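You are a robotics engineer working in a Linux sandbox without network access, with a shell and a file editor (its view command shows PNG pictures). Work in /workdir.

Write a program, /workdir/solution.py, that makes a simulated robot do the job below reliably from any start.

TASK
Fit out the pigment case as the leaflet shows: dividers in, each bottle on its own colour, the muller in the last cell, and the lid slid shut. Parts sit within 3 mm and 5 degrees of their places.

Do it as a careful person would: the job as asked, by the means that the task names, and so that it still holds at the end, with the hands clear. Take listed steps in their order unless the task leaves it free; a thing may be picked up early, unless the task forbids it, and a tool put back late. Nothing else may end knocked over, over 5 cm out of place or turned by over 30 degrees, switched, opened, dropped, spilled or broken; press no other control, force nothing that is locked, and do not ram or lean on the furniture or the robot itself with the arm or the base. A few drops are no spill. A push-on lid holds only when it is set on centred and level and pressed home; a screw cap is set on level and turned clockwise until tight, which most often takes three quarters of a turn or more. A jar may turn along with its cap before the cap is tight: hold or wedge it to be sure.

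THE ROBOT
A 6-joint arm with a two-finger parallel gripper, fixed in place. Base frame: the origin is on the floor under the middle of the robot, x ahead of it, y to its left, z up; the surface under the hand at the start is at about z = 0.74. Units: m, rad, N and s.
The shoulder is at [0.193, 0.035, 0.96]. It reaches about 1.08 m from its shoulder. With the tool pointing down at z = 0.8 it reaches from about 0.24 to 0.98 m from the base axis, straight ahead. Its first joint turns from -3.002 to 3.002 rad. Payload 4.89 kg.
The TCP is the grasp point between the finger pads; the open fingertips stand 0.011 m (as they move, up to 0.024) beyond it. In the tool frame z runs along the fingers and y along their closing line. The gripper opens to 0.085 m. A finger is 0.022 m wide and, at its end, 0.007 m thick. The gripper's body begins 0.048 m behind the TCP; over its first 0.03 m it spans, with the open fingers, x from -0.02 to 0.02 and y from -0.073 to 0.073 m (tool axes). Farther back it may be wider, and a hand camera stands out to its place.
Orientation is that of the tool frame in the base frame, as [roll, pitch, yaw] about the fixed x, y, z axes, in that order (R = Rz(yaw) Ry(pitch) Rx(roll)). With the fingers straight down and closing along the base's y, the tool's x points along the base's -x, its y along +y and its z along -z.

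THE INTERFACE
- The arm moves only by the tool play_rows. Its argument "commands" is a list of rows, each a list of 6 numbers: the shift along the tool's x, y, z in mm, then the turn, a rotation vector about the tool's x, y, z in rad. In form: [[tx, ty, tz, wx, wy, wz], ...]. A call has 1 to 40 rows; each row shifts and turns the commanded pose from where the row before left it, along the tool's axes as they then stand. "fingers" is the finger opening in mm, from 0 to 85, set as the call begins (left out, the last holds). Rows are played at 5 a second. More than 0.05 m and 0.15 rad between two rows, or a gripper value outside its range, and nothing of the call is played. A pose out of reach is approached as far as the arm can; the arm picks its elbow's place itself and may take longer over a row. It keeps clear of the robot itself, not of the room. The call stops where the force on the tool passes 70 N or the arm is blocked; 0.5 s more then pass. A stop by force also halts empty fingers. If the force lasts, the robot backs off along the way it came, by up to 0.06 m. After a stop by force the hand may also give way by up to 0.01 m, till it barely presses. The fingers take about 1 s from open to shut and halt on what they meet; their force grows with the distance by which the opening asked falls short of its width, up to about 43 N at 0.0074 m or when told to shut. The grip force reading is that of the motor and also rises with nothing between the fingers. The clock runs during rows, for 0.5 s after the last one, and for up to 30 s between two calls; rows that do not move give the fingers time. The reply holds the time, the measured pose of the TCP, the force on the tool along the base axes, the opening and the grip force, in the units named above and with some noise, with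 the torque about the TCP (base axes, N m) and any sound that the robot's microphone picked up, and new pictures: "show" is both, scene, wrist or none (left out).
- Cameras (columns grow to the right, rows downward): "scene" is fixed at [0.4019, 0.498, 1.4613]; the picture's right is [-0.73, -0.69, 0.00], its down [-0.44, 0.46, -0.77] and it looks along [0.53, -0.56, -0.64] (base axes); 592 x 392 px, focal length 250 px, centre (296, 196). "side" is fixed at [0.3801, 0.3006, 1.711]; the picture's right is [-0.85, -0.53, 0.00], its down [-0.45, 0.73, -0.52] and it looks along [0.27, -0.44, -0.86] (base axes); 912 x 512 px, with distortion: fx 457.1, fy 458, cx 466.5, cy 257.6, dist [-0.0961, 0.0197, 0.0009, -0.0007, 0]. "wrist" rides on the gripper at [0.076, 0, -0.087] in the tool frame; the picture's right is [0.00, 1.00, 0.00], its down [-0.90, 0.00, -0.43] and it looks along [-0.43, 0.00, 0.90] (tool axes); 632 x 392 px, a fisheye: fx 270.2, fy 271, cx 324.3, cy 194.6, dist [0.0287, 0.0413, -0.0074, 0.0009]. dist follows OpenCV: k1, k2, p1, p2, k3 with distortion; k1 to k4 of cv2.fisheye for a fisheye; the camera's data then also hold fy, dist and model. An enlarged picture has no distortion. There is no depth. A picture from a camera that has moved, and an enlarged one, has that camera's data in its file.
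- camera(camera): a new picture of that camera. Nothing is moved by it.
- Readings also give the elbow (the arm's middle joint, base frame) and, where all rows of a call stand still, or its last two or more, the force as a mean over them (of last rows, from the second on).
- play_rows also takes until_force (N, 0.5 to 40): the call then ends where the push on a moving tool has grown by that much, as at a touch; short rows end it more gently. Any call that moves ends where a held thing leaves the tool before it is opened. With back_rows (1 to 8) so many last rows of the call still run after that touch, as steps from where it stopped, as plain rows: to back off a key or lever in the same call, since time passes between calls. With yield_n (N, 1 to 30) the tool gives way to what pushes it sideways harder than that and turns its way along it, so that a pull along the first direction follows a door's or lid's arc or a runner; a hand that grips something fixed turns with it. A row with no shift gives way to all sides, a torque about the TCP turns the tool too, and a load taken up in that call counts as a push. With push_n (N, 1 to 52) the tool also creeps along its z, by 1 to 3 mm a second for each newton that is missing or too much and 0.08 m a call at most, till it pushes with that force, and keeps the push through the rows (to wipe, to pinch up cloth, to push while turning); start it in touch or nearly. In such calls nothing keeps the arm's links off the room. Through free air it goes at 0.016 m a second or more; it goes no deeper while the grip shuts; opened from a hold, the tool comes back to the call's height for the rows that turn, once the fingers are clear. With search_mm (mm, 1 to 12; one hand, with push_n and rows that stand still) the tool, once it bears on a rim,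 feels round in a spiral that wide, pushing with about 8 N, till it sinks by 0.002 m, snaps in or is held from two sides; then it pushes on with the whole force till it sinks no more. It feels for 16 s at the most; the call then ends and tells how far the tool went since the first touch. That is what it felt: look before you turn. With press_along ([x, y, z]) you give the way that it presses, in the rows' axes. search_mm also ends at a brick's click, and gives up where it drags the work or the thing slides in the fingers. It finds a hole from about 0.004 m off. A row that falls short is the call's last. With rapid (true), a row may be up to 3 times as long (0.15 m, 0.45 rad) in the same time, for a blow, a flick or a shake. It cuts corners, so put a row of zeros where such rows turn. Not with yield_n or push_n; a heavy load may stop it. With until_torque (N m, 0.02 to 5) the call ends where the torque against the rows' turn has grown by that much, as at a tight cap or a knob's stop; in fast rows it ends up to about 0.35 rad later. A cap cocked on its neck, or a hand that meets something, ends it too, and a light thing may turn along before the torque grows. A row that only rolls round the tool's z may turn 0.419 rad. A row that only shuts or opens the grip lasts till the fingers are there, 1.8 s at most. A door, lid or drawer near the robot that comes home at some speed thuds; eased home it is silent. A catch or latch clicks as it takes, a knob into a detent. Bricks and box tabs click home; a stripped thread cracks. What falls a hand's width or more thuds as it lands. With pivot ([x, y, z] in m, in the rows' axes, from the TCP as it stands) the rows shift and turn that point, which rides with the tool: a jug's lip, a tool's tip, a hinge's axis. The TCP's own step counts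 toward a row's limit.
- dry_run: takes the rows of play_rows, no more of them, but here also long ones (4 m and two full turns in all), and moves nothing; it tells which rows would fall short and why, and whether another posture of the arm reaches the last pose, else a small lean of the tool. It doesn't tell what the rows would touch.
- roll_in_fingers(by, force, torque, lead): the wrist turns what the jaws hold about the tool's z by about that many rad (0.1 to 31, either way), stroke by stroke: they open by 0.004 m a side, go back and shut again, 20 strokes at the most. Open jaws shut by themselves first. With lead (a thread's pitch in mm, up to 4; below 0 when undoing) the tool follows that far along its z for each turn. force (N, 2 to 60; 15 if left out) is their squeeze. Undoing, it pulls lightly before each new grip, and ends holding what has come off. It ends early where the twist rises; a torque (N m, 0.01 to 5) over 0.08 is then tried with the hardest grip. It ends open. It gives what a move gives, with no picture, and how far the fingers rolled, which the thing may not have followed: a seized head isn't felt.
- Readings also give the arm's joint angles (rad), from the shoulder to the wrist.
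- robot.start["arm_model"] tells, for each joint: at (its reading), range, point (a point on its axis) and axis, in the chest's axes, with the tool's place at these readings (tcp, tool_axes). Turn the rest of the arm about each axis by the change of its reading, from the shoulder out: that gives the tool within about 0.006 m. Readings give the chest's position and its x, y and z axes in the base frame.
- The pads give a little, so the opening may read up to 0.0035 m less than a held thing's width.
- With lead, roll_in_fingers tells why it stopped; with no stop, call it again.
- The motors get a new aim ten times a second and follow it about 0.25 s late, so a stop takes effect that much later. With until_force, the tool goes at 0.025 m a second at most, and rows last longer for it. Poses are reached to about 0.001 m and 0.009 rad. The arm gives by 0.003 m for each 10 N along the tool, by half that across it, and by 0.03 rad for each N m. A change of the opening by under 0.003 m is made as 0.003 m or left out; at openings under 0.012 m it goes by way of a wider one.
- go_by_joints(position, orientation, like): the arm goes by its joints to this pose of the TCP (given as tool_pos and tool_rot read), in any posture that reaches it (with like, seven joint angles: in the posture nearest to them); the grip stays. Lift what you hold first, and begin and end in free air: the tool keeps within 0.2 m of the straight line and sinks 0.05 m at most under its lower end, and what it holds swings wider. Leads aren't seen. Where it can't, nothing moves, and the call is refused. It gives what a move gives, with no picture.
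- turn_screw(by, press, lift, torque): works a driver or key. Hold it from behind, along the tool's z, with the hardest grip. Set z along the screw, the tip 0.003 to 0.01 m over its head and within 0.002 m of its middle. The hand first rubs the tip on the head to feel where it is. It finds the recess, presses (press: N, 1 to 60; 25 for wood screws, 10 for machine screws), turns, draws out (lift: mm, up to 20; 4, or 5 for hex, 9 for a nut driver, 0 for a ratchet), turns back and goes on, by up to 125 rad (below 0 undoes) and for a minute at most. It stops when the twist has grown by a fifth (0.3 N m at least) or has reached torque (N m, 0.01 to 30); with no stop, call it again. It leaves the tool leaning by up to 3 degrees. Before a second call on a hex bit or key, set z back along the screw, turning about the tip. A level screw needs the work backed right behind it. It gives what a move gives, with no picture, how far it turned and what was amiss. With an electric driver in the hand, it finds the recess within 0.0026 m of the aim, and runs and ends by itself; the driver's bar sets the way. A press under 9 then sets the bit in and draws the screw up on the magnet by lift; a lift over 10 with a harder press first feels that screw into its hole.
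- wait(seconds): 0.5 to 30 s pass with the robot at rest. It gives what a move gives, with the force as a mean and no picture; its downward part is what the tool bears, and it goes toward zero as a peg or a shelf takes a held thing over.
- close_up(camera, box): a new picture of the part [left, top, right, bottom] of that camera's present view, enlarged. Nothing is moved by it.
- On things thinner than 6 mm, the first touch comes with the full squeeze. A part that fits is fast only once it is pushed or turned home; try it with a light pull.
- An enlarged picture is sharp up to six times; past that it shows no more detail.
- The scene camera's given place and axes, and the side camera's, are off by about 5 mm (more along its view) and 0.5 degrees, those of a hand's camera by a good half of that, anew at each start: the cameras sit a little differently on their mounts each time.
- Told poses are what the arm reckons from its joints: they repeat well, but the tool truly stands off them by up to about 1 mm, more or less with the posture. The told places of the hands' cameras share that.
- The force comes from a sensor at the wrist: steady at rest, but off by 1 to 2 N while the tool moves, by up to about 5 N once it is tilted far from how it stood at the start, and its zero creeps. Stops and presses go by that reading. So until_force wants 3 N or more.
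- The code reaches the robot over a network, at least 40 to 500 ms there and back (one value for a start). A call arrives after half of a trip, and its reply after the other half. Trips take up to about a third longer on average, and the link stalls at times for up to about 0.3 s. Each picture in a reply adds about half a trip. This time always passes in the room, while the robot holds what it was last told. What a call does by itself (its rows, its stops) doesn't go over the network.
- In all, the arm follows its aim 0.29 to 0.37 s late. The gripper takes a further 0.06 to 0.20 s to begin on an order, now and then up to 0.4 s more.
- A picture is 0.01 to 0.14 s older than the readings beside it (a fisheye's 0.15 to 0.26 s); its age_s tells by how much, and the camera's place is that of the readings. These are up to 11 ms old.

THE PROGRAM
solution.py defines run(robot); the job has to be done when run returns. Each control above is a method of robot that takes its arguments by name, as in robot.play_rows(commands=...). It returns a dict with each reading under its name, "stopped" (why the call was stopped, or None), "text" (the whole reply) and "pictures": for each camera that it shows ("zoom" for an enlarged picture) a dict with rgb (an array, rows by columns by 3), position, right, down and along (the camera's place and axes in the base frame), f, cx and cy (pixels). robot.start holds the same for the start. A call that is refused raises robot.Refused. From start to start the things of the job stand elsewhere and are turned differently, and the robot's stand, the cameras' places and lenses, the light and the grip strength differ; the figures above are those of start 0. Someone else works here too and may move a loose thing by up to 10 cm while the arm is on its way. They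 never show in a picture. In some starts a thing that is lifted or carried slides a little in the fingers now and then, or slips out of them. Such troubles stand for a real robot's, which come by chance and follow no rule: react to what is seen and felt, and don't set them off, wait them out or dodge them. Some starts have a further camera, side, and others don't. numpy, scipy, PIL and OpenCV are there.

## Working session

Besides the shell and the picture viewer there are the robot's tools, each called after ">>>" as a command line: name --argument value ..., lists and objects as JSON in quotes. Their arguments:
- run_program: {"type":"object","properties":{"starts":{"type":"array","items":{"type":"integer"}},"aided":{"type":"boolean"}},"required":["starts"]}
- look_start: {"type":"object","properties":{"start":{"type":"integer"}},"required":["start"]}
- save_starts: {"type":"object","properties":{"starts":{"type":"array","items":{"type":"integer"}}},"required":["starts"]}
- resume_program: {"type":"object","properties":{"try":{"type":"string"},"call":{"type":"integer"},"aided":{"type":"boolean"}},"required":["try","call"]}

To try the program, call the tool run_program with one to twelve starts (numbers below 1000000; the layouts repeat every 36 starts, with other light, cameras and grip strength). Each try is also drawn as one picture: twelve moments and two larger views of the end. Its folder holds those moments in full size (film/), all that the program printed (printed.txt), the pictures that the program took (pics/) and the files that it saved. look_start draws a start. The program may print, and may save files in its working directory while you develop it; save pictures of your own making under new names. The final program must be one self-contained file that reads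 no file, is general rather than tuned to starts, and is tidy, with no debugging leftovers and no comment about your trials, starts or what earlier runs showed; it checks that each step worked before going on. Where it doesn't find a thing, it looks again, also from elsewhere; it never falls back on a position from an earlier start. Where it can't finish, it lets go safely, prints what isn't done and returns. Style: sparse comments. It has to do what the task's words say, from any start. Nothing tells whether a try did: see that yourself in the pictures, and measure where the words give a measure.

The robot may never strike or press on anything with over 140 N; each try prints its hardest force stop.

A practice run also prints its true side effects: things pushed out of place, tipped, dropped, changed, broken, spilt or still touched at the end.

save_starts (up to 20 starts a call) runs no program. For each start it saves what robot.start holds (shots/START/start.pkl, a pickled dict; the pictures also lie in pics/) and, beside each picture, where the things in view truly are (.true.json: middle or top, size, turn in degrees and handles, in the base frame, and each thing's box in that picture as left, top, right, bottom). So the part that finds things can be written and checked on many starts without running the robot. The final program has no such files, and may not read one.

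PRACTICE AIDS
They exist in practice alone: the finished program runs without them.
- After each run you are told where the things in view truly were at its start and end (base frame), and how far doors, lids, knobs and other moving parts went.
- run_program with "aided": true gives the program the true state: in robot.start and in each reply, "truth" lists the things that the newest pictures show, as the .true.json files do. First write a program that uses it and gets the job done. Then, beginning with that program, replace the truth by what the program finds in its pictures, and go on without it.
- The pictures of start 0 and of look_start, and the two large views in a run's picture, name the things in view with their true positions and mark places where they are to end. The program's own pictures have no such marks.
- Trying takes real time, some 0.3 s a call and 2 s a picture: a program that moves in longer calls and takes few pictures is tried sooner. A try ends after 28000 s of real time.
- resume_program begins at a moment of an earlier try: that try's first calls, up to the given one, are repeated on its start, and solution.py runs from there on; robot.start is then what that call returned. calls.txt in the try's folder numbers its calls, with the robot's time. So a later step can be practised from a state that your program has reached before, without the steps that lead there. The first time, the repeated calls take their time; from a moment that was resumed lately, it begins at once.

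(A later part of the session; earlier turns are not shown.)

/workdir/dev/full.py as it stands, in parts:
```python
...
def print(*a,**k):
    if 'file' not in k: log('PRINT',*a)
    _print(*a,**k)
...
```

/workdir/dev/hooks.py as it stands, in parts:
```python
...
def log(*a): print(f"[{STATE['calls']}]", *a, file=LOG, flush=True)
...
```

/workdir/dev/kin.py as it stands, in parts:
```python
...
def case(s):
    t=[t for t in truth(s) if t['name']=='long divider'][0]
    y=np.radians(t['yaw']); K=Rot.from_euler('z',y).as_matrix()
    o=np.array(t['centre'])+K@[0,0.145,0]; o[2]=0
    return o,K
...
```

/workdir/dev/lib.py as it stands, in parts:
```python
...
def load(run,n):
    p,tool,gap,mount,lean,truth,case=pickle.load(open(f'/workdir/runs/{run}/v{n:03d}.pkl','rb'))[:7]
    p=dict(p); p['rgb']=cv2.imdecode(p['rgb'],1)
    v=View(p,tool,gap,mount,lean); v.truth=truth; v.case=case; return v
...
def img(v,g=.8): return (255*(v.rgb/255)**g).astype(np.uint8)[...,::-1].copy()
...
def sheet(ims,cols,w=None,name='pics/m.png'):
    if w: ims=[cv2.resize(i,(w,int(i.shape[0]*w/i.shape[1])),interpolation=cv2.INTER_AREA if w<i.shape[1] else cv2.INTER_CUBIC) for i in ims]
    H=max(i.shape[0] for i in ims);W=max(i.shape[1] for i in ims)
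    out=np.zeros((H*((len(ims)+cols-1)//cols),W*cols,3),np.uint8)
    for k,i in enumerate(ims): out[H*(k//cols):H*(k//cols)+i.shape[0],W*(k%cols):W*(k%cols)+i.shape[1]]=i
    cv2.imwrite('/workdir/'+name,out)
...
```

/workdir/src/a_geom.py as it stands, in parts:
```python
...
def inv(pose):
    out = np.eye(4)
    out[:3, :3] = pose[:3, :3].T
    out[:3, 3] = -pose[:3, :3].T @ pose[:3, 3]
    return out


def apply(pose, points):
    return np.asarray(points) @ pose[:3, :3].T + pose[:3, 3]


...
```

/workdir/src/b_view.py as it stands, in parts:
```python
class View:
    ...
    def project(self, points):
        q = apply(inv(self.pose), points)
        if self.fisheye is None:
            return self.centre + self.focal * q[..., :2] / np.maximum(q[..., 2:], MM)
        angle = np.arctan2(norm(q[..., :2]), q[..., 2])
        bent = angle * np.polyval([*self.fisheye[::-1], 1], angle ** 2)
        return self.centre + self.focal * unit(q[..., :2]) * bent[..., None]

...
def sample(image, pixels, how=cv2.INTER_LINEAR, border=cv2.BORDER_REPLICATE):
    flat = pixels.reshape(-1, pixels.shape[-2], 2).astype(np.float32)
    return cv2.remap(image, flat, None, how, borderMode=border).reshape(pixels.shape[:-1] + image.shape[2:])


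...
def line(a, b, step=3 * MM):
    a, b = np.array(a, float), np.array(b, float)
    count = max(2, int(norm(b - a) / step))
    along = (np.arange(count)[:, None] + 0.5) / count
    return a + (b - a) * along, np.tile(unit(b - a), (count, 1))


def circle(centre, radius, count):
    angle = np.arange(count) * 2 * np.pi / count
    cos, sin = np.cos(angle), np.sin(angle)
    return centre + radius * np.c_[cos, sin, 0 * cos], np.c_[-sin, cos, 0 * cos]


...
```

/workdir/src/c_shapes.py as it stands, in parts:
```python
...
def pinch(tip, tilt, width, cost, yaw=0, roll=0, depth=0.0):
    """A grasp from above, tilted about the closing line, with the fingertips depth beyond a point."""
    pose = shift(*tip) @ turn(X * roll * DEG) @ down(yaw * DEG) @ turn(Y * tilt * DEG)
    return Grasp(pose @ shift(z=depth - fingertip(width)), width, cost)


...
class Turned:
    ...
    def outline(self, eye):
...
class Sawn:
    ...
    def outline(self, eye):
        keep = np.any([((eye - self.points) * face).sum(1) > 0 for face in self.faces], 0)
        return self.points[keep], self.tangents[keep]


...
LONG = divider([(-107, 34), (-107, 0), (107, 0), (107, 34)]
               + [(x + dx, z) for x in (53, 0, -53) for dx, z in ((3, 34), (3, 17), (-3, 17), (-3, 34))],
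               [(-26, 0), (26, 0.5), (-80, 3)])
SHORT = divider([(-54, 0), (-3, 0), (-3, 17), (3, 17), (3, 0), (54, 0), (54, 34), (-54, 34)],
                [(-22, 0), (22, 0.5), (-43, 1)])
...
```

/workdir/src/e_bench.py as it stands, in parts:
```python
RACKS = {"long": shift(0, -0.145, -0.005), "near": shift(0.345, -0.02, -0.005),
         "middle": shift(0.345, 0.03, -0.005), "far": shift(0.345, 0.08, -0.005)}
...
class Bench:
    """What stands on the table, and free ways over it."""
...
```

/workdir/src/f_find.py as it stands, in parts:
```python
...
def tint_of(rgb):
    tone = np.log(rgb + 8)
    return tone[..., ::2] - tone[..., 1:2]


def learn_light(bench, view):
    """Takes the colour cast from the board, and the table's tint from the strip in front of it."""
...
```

>>> run_program --starts '[0,2,4,8,25,29]' --aided true

```text
start 0: the program ran to its end; ended at 260 s after 123 calls; force stops 0; side effects: case rib1 is still touched; picture: runs/018_start0/film.png
truly, at the start (base frame, m): long divider middle [0.604, -0.22, 0.772], turned -90.0 degrees; short divider middle [0.829, -0.565, 0.772], turned -90.0 degrees; short divider middle [0.779, -0.565, 0.772], turned -90.0 degrees; short divider middle [0.729, -0.565, 0.772], turned -90.0 degrees; ultramarine bottle middle [0.537, 0.031, 0.771], turned 8.0 degrees; malachite bottle middle [0.881, 0.035, 0.771], turned -120.0 degrees; yellow ochre bottle middle [0.666, 0.146, 0.778], turned -141.0 degrees; cinnabar bottle middle [0.787, 0.042, 0.778], turned -86.0 degrees; vine black bottle middle [0.921, 0.118, 0.76], turned -101.0 degrees; chalk white bottle middle [0.566, 0.208, 0.76], turned 170.0 degrees; violet earth bottle middle [0.613, 0.046, 0.778], turned 155.0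 degrees; stone muller middle [0.637, -0.044, 0.778], turned 69.0 degrees; sliding lid middle [0.629, -0.51, 0.773], turned -90.0 degrees
truly, at the end (base frame, m): long divider middle [0.749, -0.222, 0.777], turned -90.0 degrees; short divider middle [0.753, -0.271, 0.893], turned 180.0 degrees; short divider middle [0.749, -0.222, 0.777], turned -180.0 degrees; short divider middle [0.749, -0.169, 0.777], turned 0.0 degrees; ultramarine bottle middle [0.537, 0.031, 0.771], turned 7.0 degrees; malachite bottle middle [0.881, 0.034, 0.771], turned -119.0 degrees; yellow ochre bottle middle [0.666, 0.145, 0.778], turned -141.0 degrees; cinnabar bottle middle [0.787, 0.041, 0.778], turned -86.0 degrees; vine black bottle middle [0.921, 0.118, 0.76], turned -101.0 degrees; chalk white bottle middle [0.566, 0.208, 0.76], turned 170.0 degrees; violet earth bottle middle [0.613, 0.045, 0.778], turned 155.0 degrees; stone muller middle [0.637, -0.045, 0.778], turned 69.0 degrees; sliding lid middle [0.629, -0.511, 0.773], turned -90.0 degrees; pigment case middle [0.749, -0.222, 0.79], turned -90.0 degrees; pigment case work board middle [0.709, -0.251, 0.752], turned -90.0 degrees; pigment case leaflet middle [0.969, -0.25, 0.873], turned -90.0 degrees
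short divider: it is not seen in the fingers
not done: short divider

start 2: the program ran to its end; ended at 236 s after 106 calls; force stops 0; side effects: none; picture: runs/018_start2/film.png
truly, at the start (base frame, m): long divider middle [0.704, -0.27, 0.772], turned -90.0 degrees; short divider middle [0.929, -0.615, 0.772], turned -90.0 degrees; short divider middle [0.879, -0.615, 0.772], turned -90.0 degrees; short divider middle [0.829, -0.615, 0.772], turned -90.0 degrees; ultramarine bottle middle [0.636, -0.313, 0.771], turned 102.0 degrees; malachite bottle middle [0.733, -0.094, 0.778], turned -77.0 degrees; yellow ochre bottle middle [0.608, -0.14, 0.761], turned 87.0 degrees; cinnabar bottle middle [0.642, 0.117, 0.771], turned 73.0 degrees; vine black bottle middle [0.924, 0.093, 0.778], turned 152.0 degrees; chalk white bottle middle [0.766, 0.092, 0.778], turned 110.0 degrees; violet earth bottle middle [0.954, -0.024, 0.778], turned 104.0 degrees; stone muller middle [0.845, 0.051, 0.778], turned 111.0 degrees; sliding lid middle [0.729, -0.56, 0.773], turned -90.0 degrees; pigment case middle [0.849, -0.27, 0.79], turned -90.0 degrees
truly, at the end (base frame, m): long divider middle [0.849, -0.269, 0.777], turned -90.0 degrees; short divider middle [0.929, -0.615, 0.772], turned -90.0 degrees; short divider middle [0.879, -0.615, 0.772], turned -90.0 degrees; short divider middle [0.704, -0.27, 0.772], turned 90.0 degrees; ultramarine bottle middle [0.636, -0.313, 0.771], turned 102.0 degrees; malachite bottle middle [0.733, -0.094, 0.778], turned -77.0 degrees; yellow ochre bottle middle [0.608, -0.14, 0.761], turned 87.0 degrees; cinnabar bottle middle [0.642, 0.117, 0.771], turned 73.0 degrees; vine black bottle middle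 [0.924, 0.093, 0.778], turned 152.0 degrees; chalk white bottle middle [0.766, 0.092, 0.778], turned 110.0 degrees; violet earth bottle middle [0.954, -0.024, 0.778], turned 104.0 degrees; stone muller middle [0.845, 0.051, 0.778], turned 111.0 degrees; sliding lid middle [0.729, -0.56, 0.773], turned -90.0 degrees; pigment case work board middle [0.809, -0.3, 0.752], turned -90.0 degrees
not done: short divider

start 4: the program ran to its end; ended at 658 s after 272 calls; force stops 0; side effects: none; picture: runs/018_start4/film.png
truly, at the start (base frame, m): long divider middle [0.554, -0.17, 0.772], turned -90.0 degrees; short divider middle [0.779, -0.515, 0.772], turned -90.0 degrees; short divider middle [0.729, -0.515, 0.772], turned -90.0 degrees; short divider middle [0.679, -0.515, 0.772], turned -90.0 degrees; ultramarine bottle middle [0.604, 0.012, 0.778], turned -159.0 degrees; malachite bottle middle [0.644, 0.143, 0.778], turned 177.0 degrees; yellow ochre bottle middle [0.538, -0.024, 0.778], turned -4.0 degrees; cinnabar bottle middle [0.488, -0.233, 0.771], turned -135.0 degrees; vine black bottle middle [0.512, 0.103, 0.778], turned -35.0 degrees; chalk white bottle middle [0.794, 0.194, 0.778], turned 152.0 degrees; violet earth bottle middle [0.759, 0.085, 0.778], turned -90.0 degrees; stone muller middle [0.449, 0.195, 0.757], turned -58.0 degrees; sliding lid middle [0.579, -0.46, 0.773], turned -90.0 degrees
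truly, at the end (base frame, m): long divider middle [0.699, -0.17, 0.777], turned -90.0 degrees; short divider middle [0.699, -0.223, 0.777], turned 0.0 degrees; short divider middle [0.699, -0.17, 0.777], turned 0.0 degrees; short divider middle [0.7, -0.117, 0.777], turned 0.0 degrees; ultramarine bottle middle [0.726, -0.09, 0.786], turned -94.0 degrees; malachite bottle middle [0.726, -0.143, 0.786], turned -177.0 degrees; yellow ochre bottle middle [0.726, -0.196, 0.786], turned 12.0 degrees; cinnabar bottle middle [0.726, -0.25, 0.786], turned -18.0 degrees; vine black bottle middle [0.673, -0.09, 0.786], turned -75.0 degrees; chalk white bottle middle [0.673, -0.143, 0.786], turned 145.0 degrees; violet earth bottle middle [0.673, -0.195, 0.786], turned -108.0 degrees; stone muller middle [0.673, -0.248, 0.786], turned 4.0 degrees; sliding lid middle [0.579, -0.46, 0.773], turned -90.0 degrees; pigment case work board middle [0.659, -0.2, 0.752], turned -90.0 degrees
chalk white: the grip missed
muller: stopped in row 3: the held thing left the tool; the commanded pose is now the measured one
not done: muller

start 8: the program ran to its end; ended at 661 s after 237 calls; force stops 0; side effects: none; picture: runs/018_start8/film.png
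truly, at the start (base frame, m): long divider middle [0.554, -0.12, 0.772], turned -90.0 degrees; short divider middle [0.779, -0.465, 0.772], turned -90.0 degrees; short divider middle [0.729, -0.465, 0.772], turned -90.0 degrees; short divider middle [0.679, -0.465, 0.772], turned -90.0 degrees; ultramarine bottle middle [0.519, 0.132, 0.778], turned -19.0 degrees; malachite bottle middle [0.604, 0.111, 0.778], turned -103.0 degrees; yellow ochre bottle middle [0.692, 0.301, 0.761], turned -15.0 degrees; cinnabar bottle middle [0.549, 0.049, 0.778], turned -87.0 degrees; vine black bottle middle [0.83, 0.238, 0.771], turned 117.0 degrees; chalk white bottle middle [0.568, 0.229, 0.778], turned 61.0 degrees; violet earth bottle middle [0.795, 0.162, 0.778], turned -155.0 degrees; stone muller middle [0.691, 0.155, 0.778], turned -143.0 degrees; sliding lid middle [0.579, -0.41, 0.773], turned -90.0 degrees
truly, at the end (base frame, m): long divider middle [0.699, -0.12, 0.777], turned -90.0 degrees; short divider middle [0.7, -0.174, 0.777], turned 0.0 degrees; short divider middle [0.699, -0.121, 0.777], turned -180.0 degrees; short divider middle [0.699, -0.068, 0.777], turned 0.0 degrees; ultramarine bottle middle [0.726, -0.041, 0.786], turned 33.0 degrees; malachite bottle middle [0.726, -0.094, 0.786], turned -101.0 degrees; yellow ochre bottle middle [0.726, -0.147, 0.786], turned -24.0 degrees; cinnabar bottle middle [0.726, -0.2, 0.786], turned -125.0 degrees; vine black bottle middle [0.672, -0.041, 0.786], turned -106.0 degrees; chalk white bottle middle [0.673, -0.094, 0.786], turned 54.0 degrees; violet earth bottle middle [0.674, -0.147, 0.786], turned -164.0 degrees; stone muller middle [0.673, -0.199, 0.786], turned -96.0 degrees; sliding lid middle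 [0.579, -0.41, 0.773], turned -90.0 degrees; pigment case work board middle [0.659, -0.15, 0.752], turned -90.0 degrees
cinnabar: the grip missed
not done: muller

start 25: the program ran to its end; ended at 260 s after 118 calls; force stops 0; side effects: case rib2 is still touched; picture: runs/018_start25/film.png
truly, at the start (base frame, m): long divider middle [0.704, -0.12, 0.772], turned -90.0 degrees; short divider middle [0.929, -0.465, 0.772], turned -90.0 degrees; short divider middle [0.879, -0.465, 0.772], turned -90.0 degrees; short divider middle [0.829, -0.465, 0.772], turned -90.0 degrees; ultramarine bottle middle [0.602, 0.211, 0.76], turned 71.0 degrees; malachite bottle middle [0.888, 0.121, 0.778], turned -119.0 degrees; yellow ochre bottle middle [0.81, 0.189, 0.778], turned 26.0 degrees; cinnabar bottle middle [0.637, 0.097, 0.771], turned -86.0 degrees; vine black bottle middle [0.744, 0.054, 0.778], turned -101.0 degrees; chalk white bottle middle [0.73, 0.168, 0.778], turned 109.0 degrees; violet earth bottle middle [1.014, 0.145, 0.76], turned 112.0 degrees; stone muller middle [0.956, 0.237, 0.778], turned 61.0 degrees; sliding lid middle [0.729, -0.41, 0.773], turned -90.0 degrees
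truly, at the end (base frame, m): long divider middle [0.849, -0.12, 0.777], turned -90.0 degrees; short divider middle [0.929, -0.465, 0.772], turned -90.0 degrees; short divider middle [0.855, -0.119, 0.891], turned 178.0 degrees; short divider middle [0.848, -0.068, 0.777], turned -180.0 degrees; ultramarine bottle middle [0.602, 0.211, 0.76], turned 71.0 degrees; malachite bottle middle [0.888, 0.121, 0.778], turned -119.0 degrees; yellow ochre bottle middle [0.81, 0.189, 0.778], turned 26.0 degrees; cinnabar bottle middle [0.637, 0.097, 0.771], turned -86.0 degrees; vine black bottle middle [0.744, 0.054, 0.778], turned -101.0 degrees; chalk white bottle middle [0.73, 0.168, 0.778], turned 109.0 degrees; violet earth bottle middle [1.014, 0.145, 0.76], turned 112.0 degrees; stone muller middle [0.956, 0.237, 0.778], turned 61.0 degrees; sliding lid middle [0.729, -0.41, 0.773], turned -90.0 degrees; pigment case middle [0.849, -0.12, 0.79], turned -90.0 degrees; pigment case work board middle [0.809, -0.15, 0.752], turned -90.0 degrees; pigment case leaflet middle [1.069, -0.15, 0.873], turned -90.0 degrees
short divider: it does not go in
not done: short divider

start 29: the program ran to its end; ended at 372 s after 151 calls; force stops 0; side effects: none; picture: runs/018_start29/film.png
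truly, at the start (base frame, m): long divider middle [0.754, -0.07, 0.772], turned -90.0 degrees; short divider middle [0.979, -0.415, 0.772], turned -90.0 degrees; short divider middle [0.929, -0.415, 0.772], turned -90.0 degrees; short divider middle [0.879, -0.415, 0.772], turned -90.0 degrees; ultramarine bottle middle [0.849, 0.205, 0.778], turned 60.0 degrees; malachite bottle middle [0.959, 0.11, 0.778], turned -90.0 degrees; yellow ochre bottle middle [0.869, 0.321, 0.771], turned 65.0 degrees; cinnabar bottle middle [0.655, -0.149, 0.761], turned -99.0 degrees; vine black bottle middle [0.952, 0.288, 0.778], turned 38.0 degrees; chalk white bottle middle [0.78, 0.287, 0.778], turned 151.0 degrees; violet earth bottle middle [0.95, 0.199, 0.778], turned 4.0 degrees; stone muller middle [0.688, 0.197, 0.772], turned 74.0 degrees; sliding lid middle [0.779, -0.36, 0.773], turned -90.0 degrees
truly, at the end (base frame, m): long divider middle [0.754, -0.07, 0.772], turned -90.0 degrees; short divider middle [0.979, -0.415, 0.772], turned -90.0 degrees; short divider middle [0.929, -0.415, 0.772], turned -90.0 degrees; short divider middle [0.879, -0.415, 0.772], turned -90.0 degrees; ultramarine bottle middle [0.849, 0.205, 0.778], turned 60.0 degrees; malachite bottle middle [0.959, 0.11, 0.778], turned -90.0 degrees; yellow ochre bottle middle [0.869, 0.321, 0.771], turned 65.0 degrees; cinnabar bottle middle [0.655, -0.149, 0.761], turned -99.0 degrees; vine black bottle middle [0.952, 0.288, 0.778], turned 38.0 degrees; chalk white bottle middle [0.78, 0.287, 0.778], turned 151.0 degrees; violet earth bottle middle [0.95, 0.199, 0.778], turned 4.0 degrees; stone muller middle [0.688, 0.197, 0.772], turned 74.0 degrees; sliding lid middle [0.779, -0.36,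 0.773], turned -90.0 degrees; pigment case work board middle [0.859, -0.1, 0.752], turned -90.0 degrees; pigment case middle [0.899, -0.07, 0.79], turned -90.0 degrees; pigment case leaflet middle [1.119, -0.1, 0.873], turned -90.0 degrees
long divider: it is not where it was
long divider: it is not where it was
long divider: it is not where it was
long divider: it is not where it was
long divider: it is not where it was
long divider: it is not where it was
long divider: it is not where it was
long divider: it is not where it was
long divider: it is not where it was
long divider: it is not where it was
not done: long divider
```

```bash
cd /workdir; for s in 0 2 25; do echo == $s; grep -vE '\] view' runs/018_start$s/log.txt | grep -E 'SIGHT|PRINT|PLAN|FIND short|confirm short' | tail -14 | cut -c1-250; done; echo == 29; grep -E 'long' runs/018_start29/log.txt | head -8 | cut -c1-220
```

```text
== 0
[76]   confirm short divider 1.23 (0.56, 0.85) at [344.74  30.47  11.93] tilt 0.0 ERR [0.99 0.85 0.19] ttilt 0
[82] SIGHT short divider slid [-0.49  0.96  0.57  9.87 11.22 -0.98] case [ 0.02 -0.02 -0.02] [0.53, 0.97] at [-0.04  0.88 99.14] tilt 1.0 ERR [ 1.24  0.6  -0.59] ttilt 0
[88]   confirm short divider 1.11 (0.88, 0.4) at [ 2.96  0.73 16.5 ] tilt 0.0 ERR [ 1.09 -2.4  -0.23] ttilt 0
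[88] PLAN short divider w 0.005 cost 1.0 rel tilt 10 pick tilt 10 to [53.  0.  0.] 0 0.3s
[90]   confirm short divider 1.28 (0.6, 0.88) at [344.75  80.6   11.98] tilt 0.0 ERR [1.09 0.84 0.25] ttilt 0
[96] SIGHT short divider slid [ -0.05  -0.07   0.5  -25.07  14.13  -7.64] case [ 0.11  0.31 -1.27] [0.79, 0.94] at [52.34 -0.76 98.93] tilt 1.9 ERR [-0.15  1.1   0.2 ] ttilt 0
[102]   confirm short divider 1.16 (0.85, 0.48) at [57.28  0.52 16.86] tilt 0.0 ERR [ 1.13 -2.84  0.13] ttilt 0
[102] PLAN short divider w 0.005 cost 0.0 rel tilt 0 pick tilt 0 to [53.  0.  0.] 0 0.4s
[104]   confirm short divider 1.07 (0.79, 0.44) at [58.31 -1.4  16.9 ] tilt 0.0 ERR [-0.79 -3.86  0.16] ttilt 0
[110] SIGHT short divider slid [ 1.47 -0.71 -1.74  6.1  -8.42  5.96] case [ 1.51 -0.22  0.58] [0.71, 0.94] at [ 53.58  -1.09 101.27] tilt 0.6 ERR [-2.67 -4.64  2.54] ttilt 1
[118] SIGHT short divider slid [ 0.33  0.89 -0.41  2.99 -6.43 -8.26] case [-0.34 -0.03 -0.04] [0.63, 0.92] at [52.4  -0.14 93.59] tilt 0.5 ERR [-2.76 -4.13  2.85] ttilt 1
[122] SIGHT short divider slid [-0.  0.  0.  0.  0.  0.] case [0. 0. 0.] [0.45] at [52.82  0.12 92.98] tilt 0.3 ERR [-2.49 -3.54  2.25] ttilt 1
[122] PRINT short divider: it is not seen in the fingers
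[122] PRINT not done: short divider
== 2
[79] FIND short divider None 0.9s
[83]   confirm short divider 0.72 (0.43, 0.4) at [   6.91 -144.26   12.  ] tilt 0.0 ERR [ 0.81 -6.7  -0.17] ttilt 0
[83] FIND short divider None 0.9s
[87]   confirm short divider 0.92 (0.51, 0.54) at [   7.76 -143.     12.09] tilt 0.0 ERR [ 2.08 -7.55 -0.08] ttilt 0
[87] FIND short divider None 0.8s
[95]   confirm short divider 0.0 (0.51, 0.34) at [   6.6  -143.38   11.99] tilt 0.0 ERR [ 1.69 -6.39 -0.17] ttilt 0
[95] FIND short divider None 0.9s
[97]   confirm short divider 0.0 (0.3, 0.32) at [338.54 -16.17  12.04] tilt 0.0 ERR [-46.33   6.59  -0.12] ttilt 0
[97] FIND short divider None 0.9s
[101]   confirm short divider 0.69 (0.42, 0.38) at [   7.95 -144.26   12.  ] tilt 0.0 ERR [ 0.81 -7.74 -0.16] ttilt 0
[101] FIND short divider None 0.9s
[103]   confirm short divider 0.0 (0.38, 0.3) at [334.11 -26.36  11.98] tilt 0.0 ERR [-56.51  11.02  -0.18] ttilt 0
[103] FIND short divider None 0.9s
[105] PRINT not done: short divider
== 25
[68] SIGHT short divider slid [  0.57  -0.04  -0.05 -34.2   20.29   5.94] case [ 0.05  0.05 -0.17] [0.8, 0.95] at [-54.44  -1.39  99.87] tilt 2.4 ERR [1.14 1.25 0.48] ttilt 0
[74]   confirm short divider 1.52 (0.93, 0.82) at [-52.29   2.66  16.57] tilt 0.0 ERR [ 4.19  1.09 -0.82] ttilt 0
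[74] PLAN short divider w 0.005 cost 1.0 rel tilt 10 pick tilt 10 to [0. 0. 0.] 0 0.3s
[76]   confirm short divider 1.25 (0.54, 0.9) at [347.2   30.17  12.02] tilt 0.0 ERR [ 0.49 -1.41 -0.36] ttilt 0
[82] SIGHT short divider slid [ 0.29  1.27 -0.25  2.8  -1.31 -0.62] case [0.28 0.06 0.07] [0.67, 0.92] at [-1.48 -0.14 98.87] tilt 0.3 ERR [-1.58  1.01 -0.52] ttilt 0
[88] SIGHT short divider slid [-0.35  0.21  2.03 -0.12  8.46  1.19] case [-0.24 -0.    0.55] [0.71, 0.91] at [-0.27 -0.15 92.  ] tilt 0.5 ERR [-2.59  1.04 -1.39] ttilt 3
[92] SIGHT short divider slid [ 0.08  0.03  0.64  0.34  4.36 -0.34] case [-0.04 -0.16 -0.01] [0.69, 0.93] at [-0.12 -0.06 92.8 ] tilt 0.1 ERR [-2.67  1.93 -1.58] ttilt 5
[96] SIGHT short divider slid [ -0.16   0.56   1.27   3.9    2.35 -17.27] case [-0.03  0.14 -0.07] [0.65, 0.93] at [ 1.04 -0.14 92.58] tilt 0.3 ERR [-3.61  1.8  -1.8 ] ttilt 7
[100] SIGHT short divider slid [-0.11  0.11  1.3   0.7  10.09 -1.09] case [0.05 0.03 0.16] [0.67, 0.93] at [-0.75 -0.43 93.07] tilt 0.4 ERR [-3.87  1.55 -3.32] ttilt 10
[104] SIGHT short divider slid [-0.51 -0.07  0.38 -0.88  3.76 -0.27] case [0.09 0.23 0.08] [0.69, 0.93] at [ 0.36 -0.87 93.01] tilt 0.2 ERR [-4.07  1.34 -3.38] ttilt 10
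[108] SIGHT short divider slid [ 0.23 -0.16  0.28  0.45  0.04  2.15] case [ 0.   -0.25  0.04] [0.63, 0.91] at [ 0.11  1.06 93.14] tilt 0.3 ERR [-4.41  1.59 -4.24] ttilt 12
[112] SIGHT short divider slid [ 0.45  0.07 -0.19 -0.2  -2.24 -4.83] case [ 0.04  0.16 -0.17] [0.64, 0.93] at [ 1.24 -0.28 93.86] tilt 0.2 ERR [-4.58  1.42 -3.53] ttilt 13
[117] PRINT short divider: it does not go in
[117] PRINT not done: short divider
== 29
[42] PLAN long divider w 0.005 cost 0.0 rel tilt 0 pick tilt 0 to [0. 0. 0.] 0 0.6s
[44]   confirm long divider 0.0 (0.34, 0.71) at [  -0.99 -144.75   12.07] tilt 0.0 ERR [ 0.64  1.7  -0.07] ttilt 0
[44] PRINT long divider: it is not where it was
[49]   confirm long divider 0.87 (0.55, 0.45) at [  -0.5  -143.56   11.7 ] tilt 0.0 ERR [ 1.83  1.21 -0.45] ttilt 0
[49] FIND long divider None 1.4s
[53]   confirm long divider 0.88 (0.56, 0.45) at [  -0.98 -142.63   11.88] tilt 0.0 ERR [ 2.76  1.7  -0.27] ttilt 0
[53] FIND long divider None 1.4s
[57]   confirm long divider 1.09 (0.61, 0.64) at [  -0.55 -145.13   11.72] tilt 0.0 ERR [ 0.26  1.26 -0.43] ttilt 0
```

```bash
cd /workdir && for s in 4 8; do echo == $s; grep -B8 -A1 'grip missed' runs/018_start$s/log.txt | cut -c1-230;  done; echo; grep -B12 -A3 'PRINT muller' runs/018_start4/log.txt | cut -c1-230; echo; grep muller runs/018_start8/log.txt | tail -22 | cut -c1-200
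```

```text
== 4
[178]   confirm vine black 1.15 (0.54, 0.78) at [-80.04 -26.44  26.56] tilt 0.0 ERR [0.46 1.15 0.44] ttilt 0
[178] PLAN chalk white w 0.022 cost 0.0 rel tilt 0 pick tilt 0 to [-26.5 -26.5   0. ] 0 1.3s
[179]    . play_rows 13 {'fingers': 40.0} [0.7941, 0.1954, 0.8713] F [-0.56, -0.22, 0.36] T [0.05, -0.09, 0.02] g 0.0404 0.1 
[180] view 48
[180]   confirm chalk white 1.52 (0.77, 0.97) at [-364.     94.26   18.39] tilt 0.0 ERR [0.62 0.92 0.27] ttilt 0
[181]    . play_rows 7 {'until_force': 5} [0.7944, 0.1953, 0.8358] F [-0.6, 0.0, 0.39] T [0.0, -0.06, 0.0] g 0.0404 0.1 
[182]    . play_rows 5 {'until_force': 5} [0.7943, 0.1954, 0.8151] F [-0.55, -0.2, 0.34] T [0.06, -0.06, 0.01] g 0.0404 0.1 
[183]    . play_rows 4 {'fingers': 0.0} [0.7943, 0.1954, 0.8152] F [-0.59, -0.23, 0.4] T [0.05, -0.07, 0.01] g 0.0 26.5 
[183] PRINT chalk white: the grip missed
[184]    . play_rows 4 {'fingers': 14.0} [0.7943, 0.1954, 0.8152] F [-0.59, -0.22, 0.41] T [0.01, -0.09, 0.02] g 0.014 0.0 
== 8
[142]   confirm yellow ochre 1.52 (0.84, 0.91) at [26.23 26.75 26.84] tilt 0.0 ERR [-0.21 -0.12  0.78] ttilt 0
[142] PLAN cinnabar w 0.022 cost 1.9 rel tilt 16 pick tilt 16 to [79.5 26.5  0. ] 0 1.8s
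[143]    . play_rows 13 {'fingers': 40.0} [0.5341, 0.0537, 0.8738] F [-0.18, -1.1, 0.53] T [0.15, -0.02, 0.02] g 0.04 0.1 
[144] view 41
[144]   confirm cinnabar 1.58 (0.84, 0.98) at [-169.66 -150.58   18.1 ] tilt 0.0 ERR [-0.03  0.23  0.04] ttilt 0
[145]    . play_rows 7 {'until_force': 5} [0.5335, 0.0534, 0.8364] F [-0.13, -1.07, 0.91] T [0.16, -0.02, 0.04] g 0.04 0.1 
[146]    . play_rows 4 {'until_force': 5} [0.5379, 0.0518, 0.8178] F [-0.45, -1.2, 1.0] T [0.16, -0.01, 0.03] g 0.04 0.1 
[147]    . play_rows 4 {'fingers': 0.0} [0.5383, 0.0518, 0.8168] F [-0.3, -1.17, 0.95] T [0.17, 0.03, 0.03] g 0.0 17.6 
[147] PRINT cinnabar: the grip missed
[148]    . play_rows 4 {'fingers': 14.0} [0.5383, 0.0518, 0.8168] F [-0.27, -1.17, 0.95] T [0.18, -0.01, 0.04] g 0.014 0.1 

[228]    . play_rows 5 {} [0.5449, 0.1684, 0.8223] F [0.17, 0.47, 0.92] T [0.1, 0.07, -0.12] g 0.0272 0.1 
[229]    . play_rows 33 {'fingers': 30.0} [0.5648, 0.1589, 0.9365] F [-0.83, 0.13, 0.34] T [-0.01, -0.11, 0.0] g 0.03 0.1 
[230] view 58
[230]   confirm muller 1.18 (0.69, 0.66) at [-325.9  -148.33   22.66] tilt 19.1 ERR [ 2.16 -5.63  4.54] ttilt 0
[230] PLAN muller w 0.022 cost 1.9 rel tilt 16 pick tilt 9 to [ 79.5 -26.5   0. ] 0 1.8s
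[231]    . play_rows 14 {'fingers': 40.0} [0.5464, 0.1489, 0.8742] F [-1.17, 0.35, 0.61] T [-0.07, -0.17, -0.02] g 0.04 0.0 
[232] view 59
[232]   confirm muller 1.09 (0.7, 0.56) at [-326.78 -150.45   22.36] tilt 17.8 ERR [ 0.04 -4.76  4.25] ttilt 0
[233]    . play_rows 7 {'until_force': 5} [0.542, 0.1504, 0.8415] F [-1.3, 0.54, 0.87] T [-0.09, -0.16, -0.04] g 0.04 0.1 
[234]    . play_rows 5 {'until_force': 5} [0.5446, 0.1521, 0.8214] F [-1.31, 0.56, 0.83] T [-0.12, -0.15, -0.04] g 0.04 0.1 
[235]    . play_rows 4 {'fingers': 0.0} [0.5454, 0.1524, 0.8246] F [-0.62, 1.31, 6.28] T [0.12, -0.33, -0.08] g 0.0196 38.8 
[236]    . play_rows 6 {} [0.5439, 0.1524, 0.8281] F [-1.5, 0.4, 0.4] T [-0.1, -0.21, -0.04] g 0.0 29.3 ['stopped in row 3: the held thing left the tool; the commanded pose is now the measured one']
[236] PRINT muller: stopped in row 3: the held thing left the tool; the commanded pose is now the measured one
[237]    . play_rows 4 {'fingers': 14.0} [0.5441, 0.1523, 0.8293] F [-1.28, 1.27, 2.93] T [-0.13, -0.23, -0.06] g 0.014 0.1 
[238]    . play_rows 21 {'fingers': 30.0} [0.5225, 0.1454, 1.0404] F [-0.84, -0.14, 0.24] T [0.02, -0.11, 0.0] g 0.03 0.1 
[239] view 60

[24]   confirm muller 1.33 (0.75, 0.78) at [-274.19   -9.76   18.02] tilt 0.0 ERR [-0.37 -0.14 -0.04] ttilt 0
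[24]   confirm muller 1.21 (0.73, 0.66) at [-272.39  -17.91   23.71] tilt 24.7 ERR [-8.53 -1.9   5.65] ttilt 0
[24]   confirm muller 1.23 (0.72, 0.69) at [-272.27  -18.4    23.99] tilt 26.1 ERR [-9.01 -2.02  5.93] ttilt 0
[24]   confirm muller 1.24 (0.71, 0.72) at [-275.17  -15.62   23.9 ] tilt 18.2 ERR [-6.22  0.86  5.84] ttilt 0
[24]   confirm muller 1.23 (0.71, 0.7) at [-275.46  -14.94   23.01] tilt 16.4 ERR [-5.54  1.16  4.95] ttilt 0
[24]   confirm muller 0.85 (0.56, 0.42) at [-278.57   -7.74   13.95] tilt 87.4 ERR [ 1.67  4.23 -4.11] ttilt 0
[24]   confirm muller 0.84 (0.56, 0.41) at [-278.5    -8.01   14.88] tilt 86.8 ERR [ 1.4   4.16 -3.18] ttilt 0
[24]   confirm muller 0.0 (0.56, 0.27) at [-275.01  -14.18   14.02] tilt 89.6 ERR [-4.78  0.7  -4.04] ttilt 0
[24]   confirm muller 0.0 (0.56, 0.25) at [-275.71  -13.97   14.07] tilt 87.1 ERR [-4.57  1.4  -3.99] ttilt 0
[24]   confirm muller 0.85 (0.56, 0.41) at [-276.16  -21.77   11.55] tilt 117.6 ERR [-12.37   1.88  -6.51] ttilt 0
[24]   confirm muller 0.79 (0.55, 0.36) at [-275.63  -22.76   13.13] tilt 119.1 ERR [-13.36   1.35  -4.93] ttilt 0
[24]   confirm muller 0.0 (0.57, 0.28) at [-271.54  -21.08   11.51] tilt 112.9 ERR [-11.69  -2.74  -6.55] ttilt 0
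[24]   confirm muller 0.0 (0.56, 0.27) at [-270.97  -21.5    11.74] tilt 114.4 ERR [-12.12  -3.31  -6.32] ttilt 0
[24]   confirm muller 0.0 (0.59, 0.34) at [-281.55   -7.83   17.77] tilt 137.4 ERR [ 1.6   7.21 -0.29] ttilt 0
[24]   confirm muller 0.82 (0.58, 0.37) at [-281.35   -8.     17.4 ] tilt 136.7 ERR [ 1.42  7.02 -0.66] ttilt 0
[24] FIND muller at [-274.19   -9.76   18.02] tilt 0.0 ERR [-0.37 -0.14 -0.04] ttilt 0 0.5s
[206] PLAN muller w 0.022 cost 1.9 rel tilt 16 pick tilt 16 to [ 79.5 -26.5   0. ] 0 1.8s
[208]   confirm muller 1.52 (0.85, 0.9) at [-274.78  -10.05   18.16] tilt 0.0 ERR [ 0.06 -0.6   0.1 ] ttilt 0
[214] SIGHT muller slid [ 1.22 -0.45 -0.55 -9.46 -2.66 -2.74] case [ 0.    0.15 -2.05] [0.91, 0.84] at [ 80.42 -26.87 108.73] tilt 0.6 ERR [-0.7  -0.66  0.67] ttilt 0
[220]   confirm muller 0.97 (0.51, 0.61) at [ 79.45 -25.79  26.65] tilt 0.0 ERR [ 0.39 -0.69  0.59] ttilt 0
[220] FIND muller None 0.0s
[236] PRINT not done: muller
```

```bash
cd /workdir && for a in "0 102" "2 87" "25 76" "25 82" "29 44" "29 49" "4 230" "8 220"; do set -- $a; grep -E "^\[$2\] view" runs/018_start$1/log.txt | sed "s/^/$1 /"; done > /tmp/l.txt; cat > /tmp/q.py <<'E'
exec(open('dev/lib.py').read())
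ims=[]
for l in open('/tmp/l.txt'):
    s,_,_,n=l.split(); v=load(f'018_start{s}',int(n)); ims.append(img(v)); print(s,n,v.rgb.shape,v.focal)
sheet(ims,4,490)
E
python3 /tmp/q.py
```

```text
0 34 (632, 632, 3) [601.2 601.2]
2 33 (632, 632, 3) [602.2 602.2]
25 30 (632, 632, 3) [675.8 675.8]
25 31 (632, 632, 3) [307.8 307.8]
29 22 (632, 632, 3) [378. 378.]
29 24 (632, 632, 3) [402.1 402.1]
4 58 (632, 632, 3) [761. 761.]
8 57 (632, 632, 3) [761. 761.]
```

View /workdir/pics/m.png

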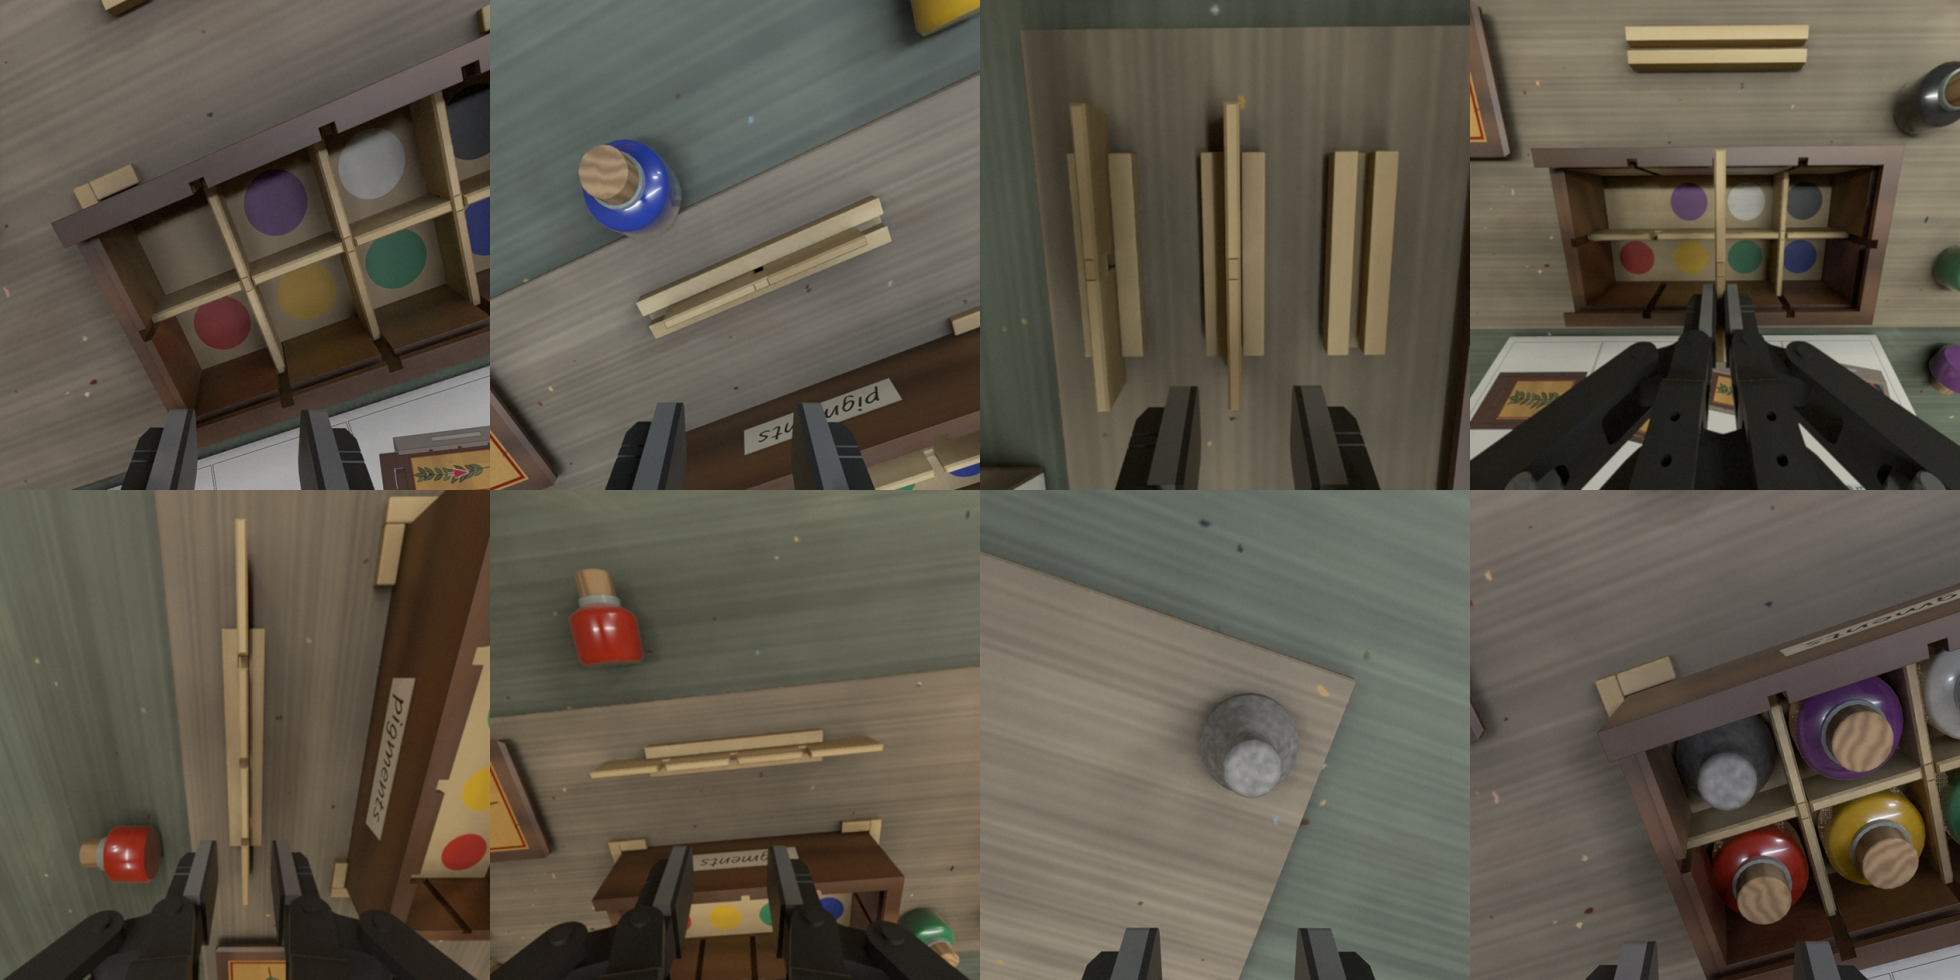

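```bash
cd /workdir && cat > /tmp/q.py <<'E'
exec(open('dev/lib.py').read())
def crop(v,p,pts,r=40,z=6):
    u=v.project(p); im=img(v); M=np.array([[z,0,(r-u[0])*z],[0,z,(r-u[1])*z]],float)
    c=cv2.warpAffine(im,M,(2*r*z,2*r*z),flags=cv2.INTER_CUBIC)
    for q in v.project(pts): cv2.circle(c,tuple(int(a) for a in (M@np.r_[q,1])),2,(255,0,255),-1)
    return c
ims=[]
v=load('018_start25',30)
for rack in ('middle','far'):
    P=v.case@RACKS[rack]; pts=apply(P,SHORT.outline(apply(inv(P),v.eye))[0])
    for x in (-.054,0,.054): ims.append(crop(v,apply(P,[x,0,.03]),pts))
v=load('018_start25',31); P=v.tool@inv(pinch((-.022,0,.022),10,.005,0).pose)
for g in (10,-10):
  P=v.tool@inv(pinch((-.022,0,.022),g,.005,0).pose)
  if P[2,2]>.99:
    pts=apply(P,SHORT.outline(apply(inv(P),v.eye))[0])
    for x in (-.054,.054): ims.append(crop(v,apply(P,[x,0,.034]),pts))
sheet(ims,4)
E
python3 /tmp/q.py
```

```text
(no output)
```

View /workdir/pics/m.png

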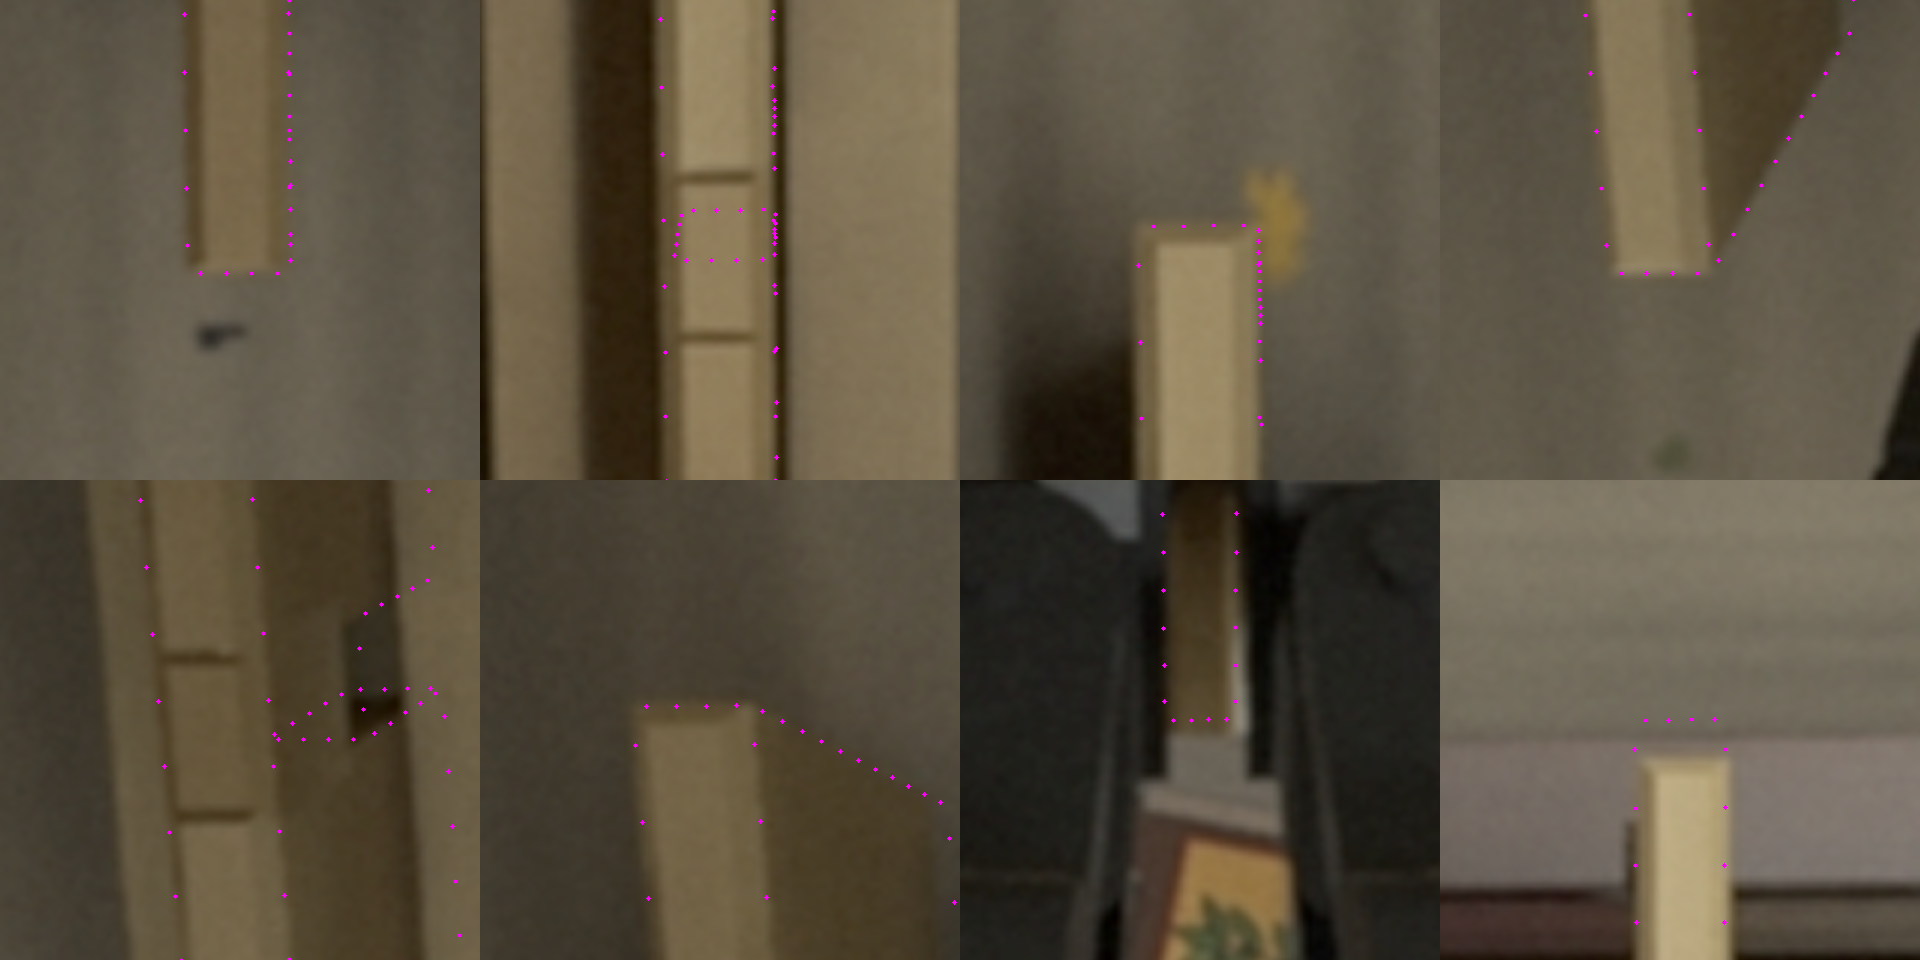

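```bash
cd /workdir && cat >> dev/lib.py <<'E'
def crop(v,p,pts,r=40,z=6):
    u=v.project(p); im=img(v); M=np.array([[z,0,(r-u[0])*z],[0,z,(r-u[1])*z]],float)
    c=cv2.warpAffine(im,M,(int(2*r*z),int(2*r*z)),flags=cv2.INTER_CUBIC)
    for q in (v.project(pts) if len(pts) else []): cv2.circle(c,tuple(int(a) for a in np.clip(M@np.r_[q,1],-9e3,9e3)),2 if z>3 else 1,(255,0,255),-1)
    return c
E
cat > /tmp/q.py <<'E'
exec(open('dev/lib.py').read())
import re
ims=[]
v=load('018_start29',22); P=v.case@RACKS['long']; pts=apply(P,LONG.outline(apply(inv(P),v.eye))[0])
for x in (0,.053,.107): ims.append(crop(v,apply(P,[x,0,.03]),pts))
v=load('018_start29',24); pts=apply(P,LONG.outline(apply(inv(P),v.eye))[0]); ims.append(crop(v,apply(P,[.03,0,.03]),pts,60,4))
sheet(ims,4)
for s in (0,2,4,8,25,29):
    run=f'018_start{s}'; L=open(f'runs/{run}/log.txt').read()
    n=int(re.findall(r'view (\d+)',L[L.index('PLAN long'):])[0])
    for k in range(9,16):
        v0=load(run,k)
        if v0.fisheye is not None: break
    b=Bench(None,v0.case); learn_light(b,v0)
    v=load(run,n); P=v.case@RACKS['long']
    top=tint_of(sample(v.rgb,v.project(apply(P,line((0,0,.034),(.1,0,.034))[0]))))-b.cast
    side=tint_of(sample(v0.rgb,v0.project(apply(P,line((-.1,-.0025,.02),(.1,-.0025,.02))[0]))))-b.cast
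    bd=tint_of(sample(v.rgb,v.project(apply(P,line((0,-.025,0),(.1,-.035,0))[0]))))-b.cast
    print(s,'cast',b.cast,'table',b.table_tint,'top',np.median(top,0),'side',np.median(side,0),'board',np.median(bd,0))
E
python3 /tmp/q.py
```

```text
0 cast [0.02 0.  ] table [-0.09 -0.09] top [ 0.12 -0.29] side [ 0.15 -0.35] board [ 0.07 -0.12]
2 cast [-0.02  0.03] table [-0.09 -0.09] top [ 0.12 -0.29] side [ 0.17 -0.35] board [ 0.06 -0.11]
4 cast [ 0.01 -0.02] table [-0.09 -0.08] top [ 0.12 -0.29] side [ 0.16 -0.34] board [ 0.07 -0.11]
8 cast [0.01 0.03] table [-0.09 -0.09] top [ 0.12 -0.29] side [ 0.16 -0.35] board [ 0.07 -0.12]
25 cast [ 0.01 -0.07] table [-0.09 -0.09] top [ 0.12 -0.29] side [ 0.15 -0.37] board [ 0.07 -0.12]
29 cast [ 0.08 -0.11] table [-0.09 -0.09] top [ 0.12 -0.29] side [ 0.17 -0.37] board [ 0.07 -0.11]
```

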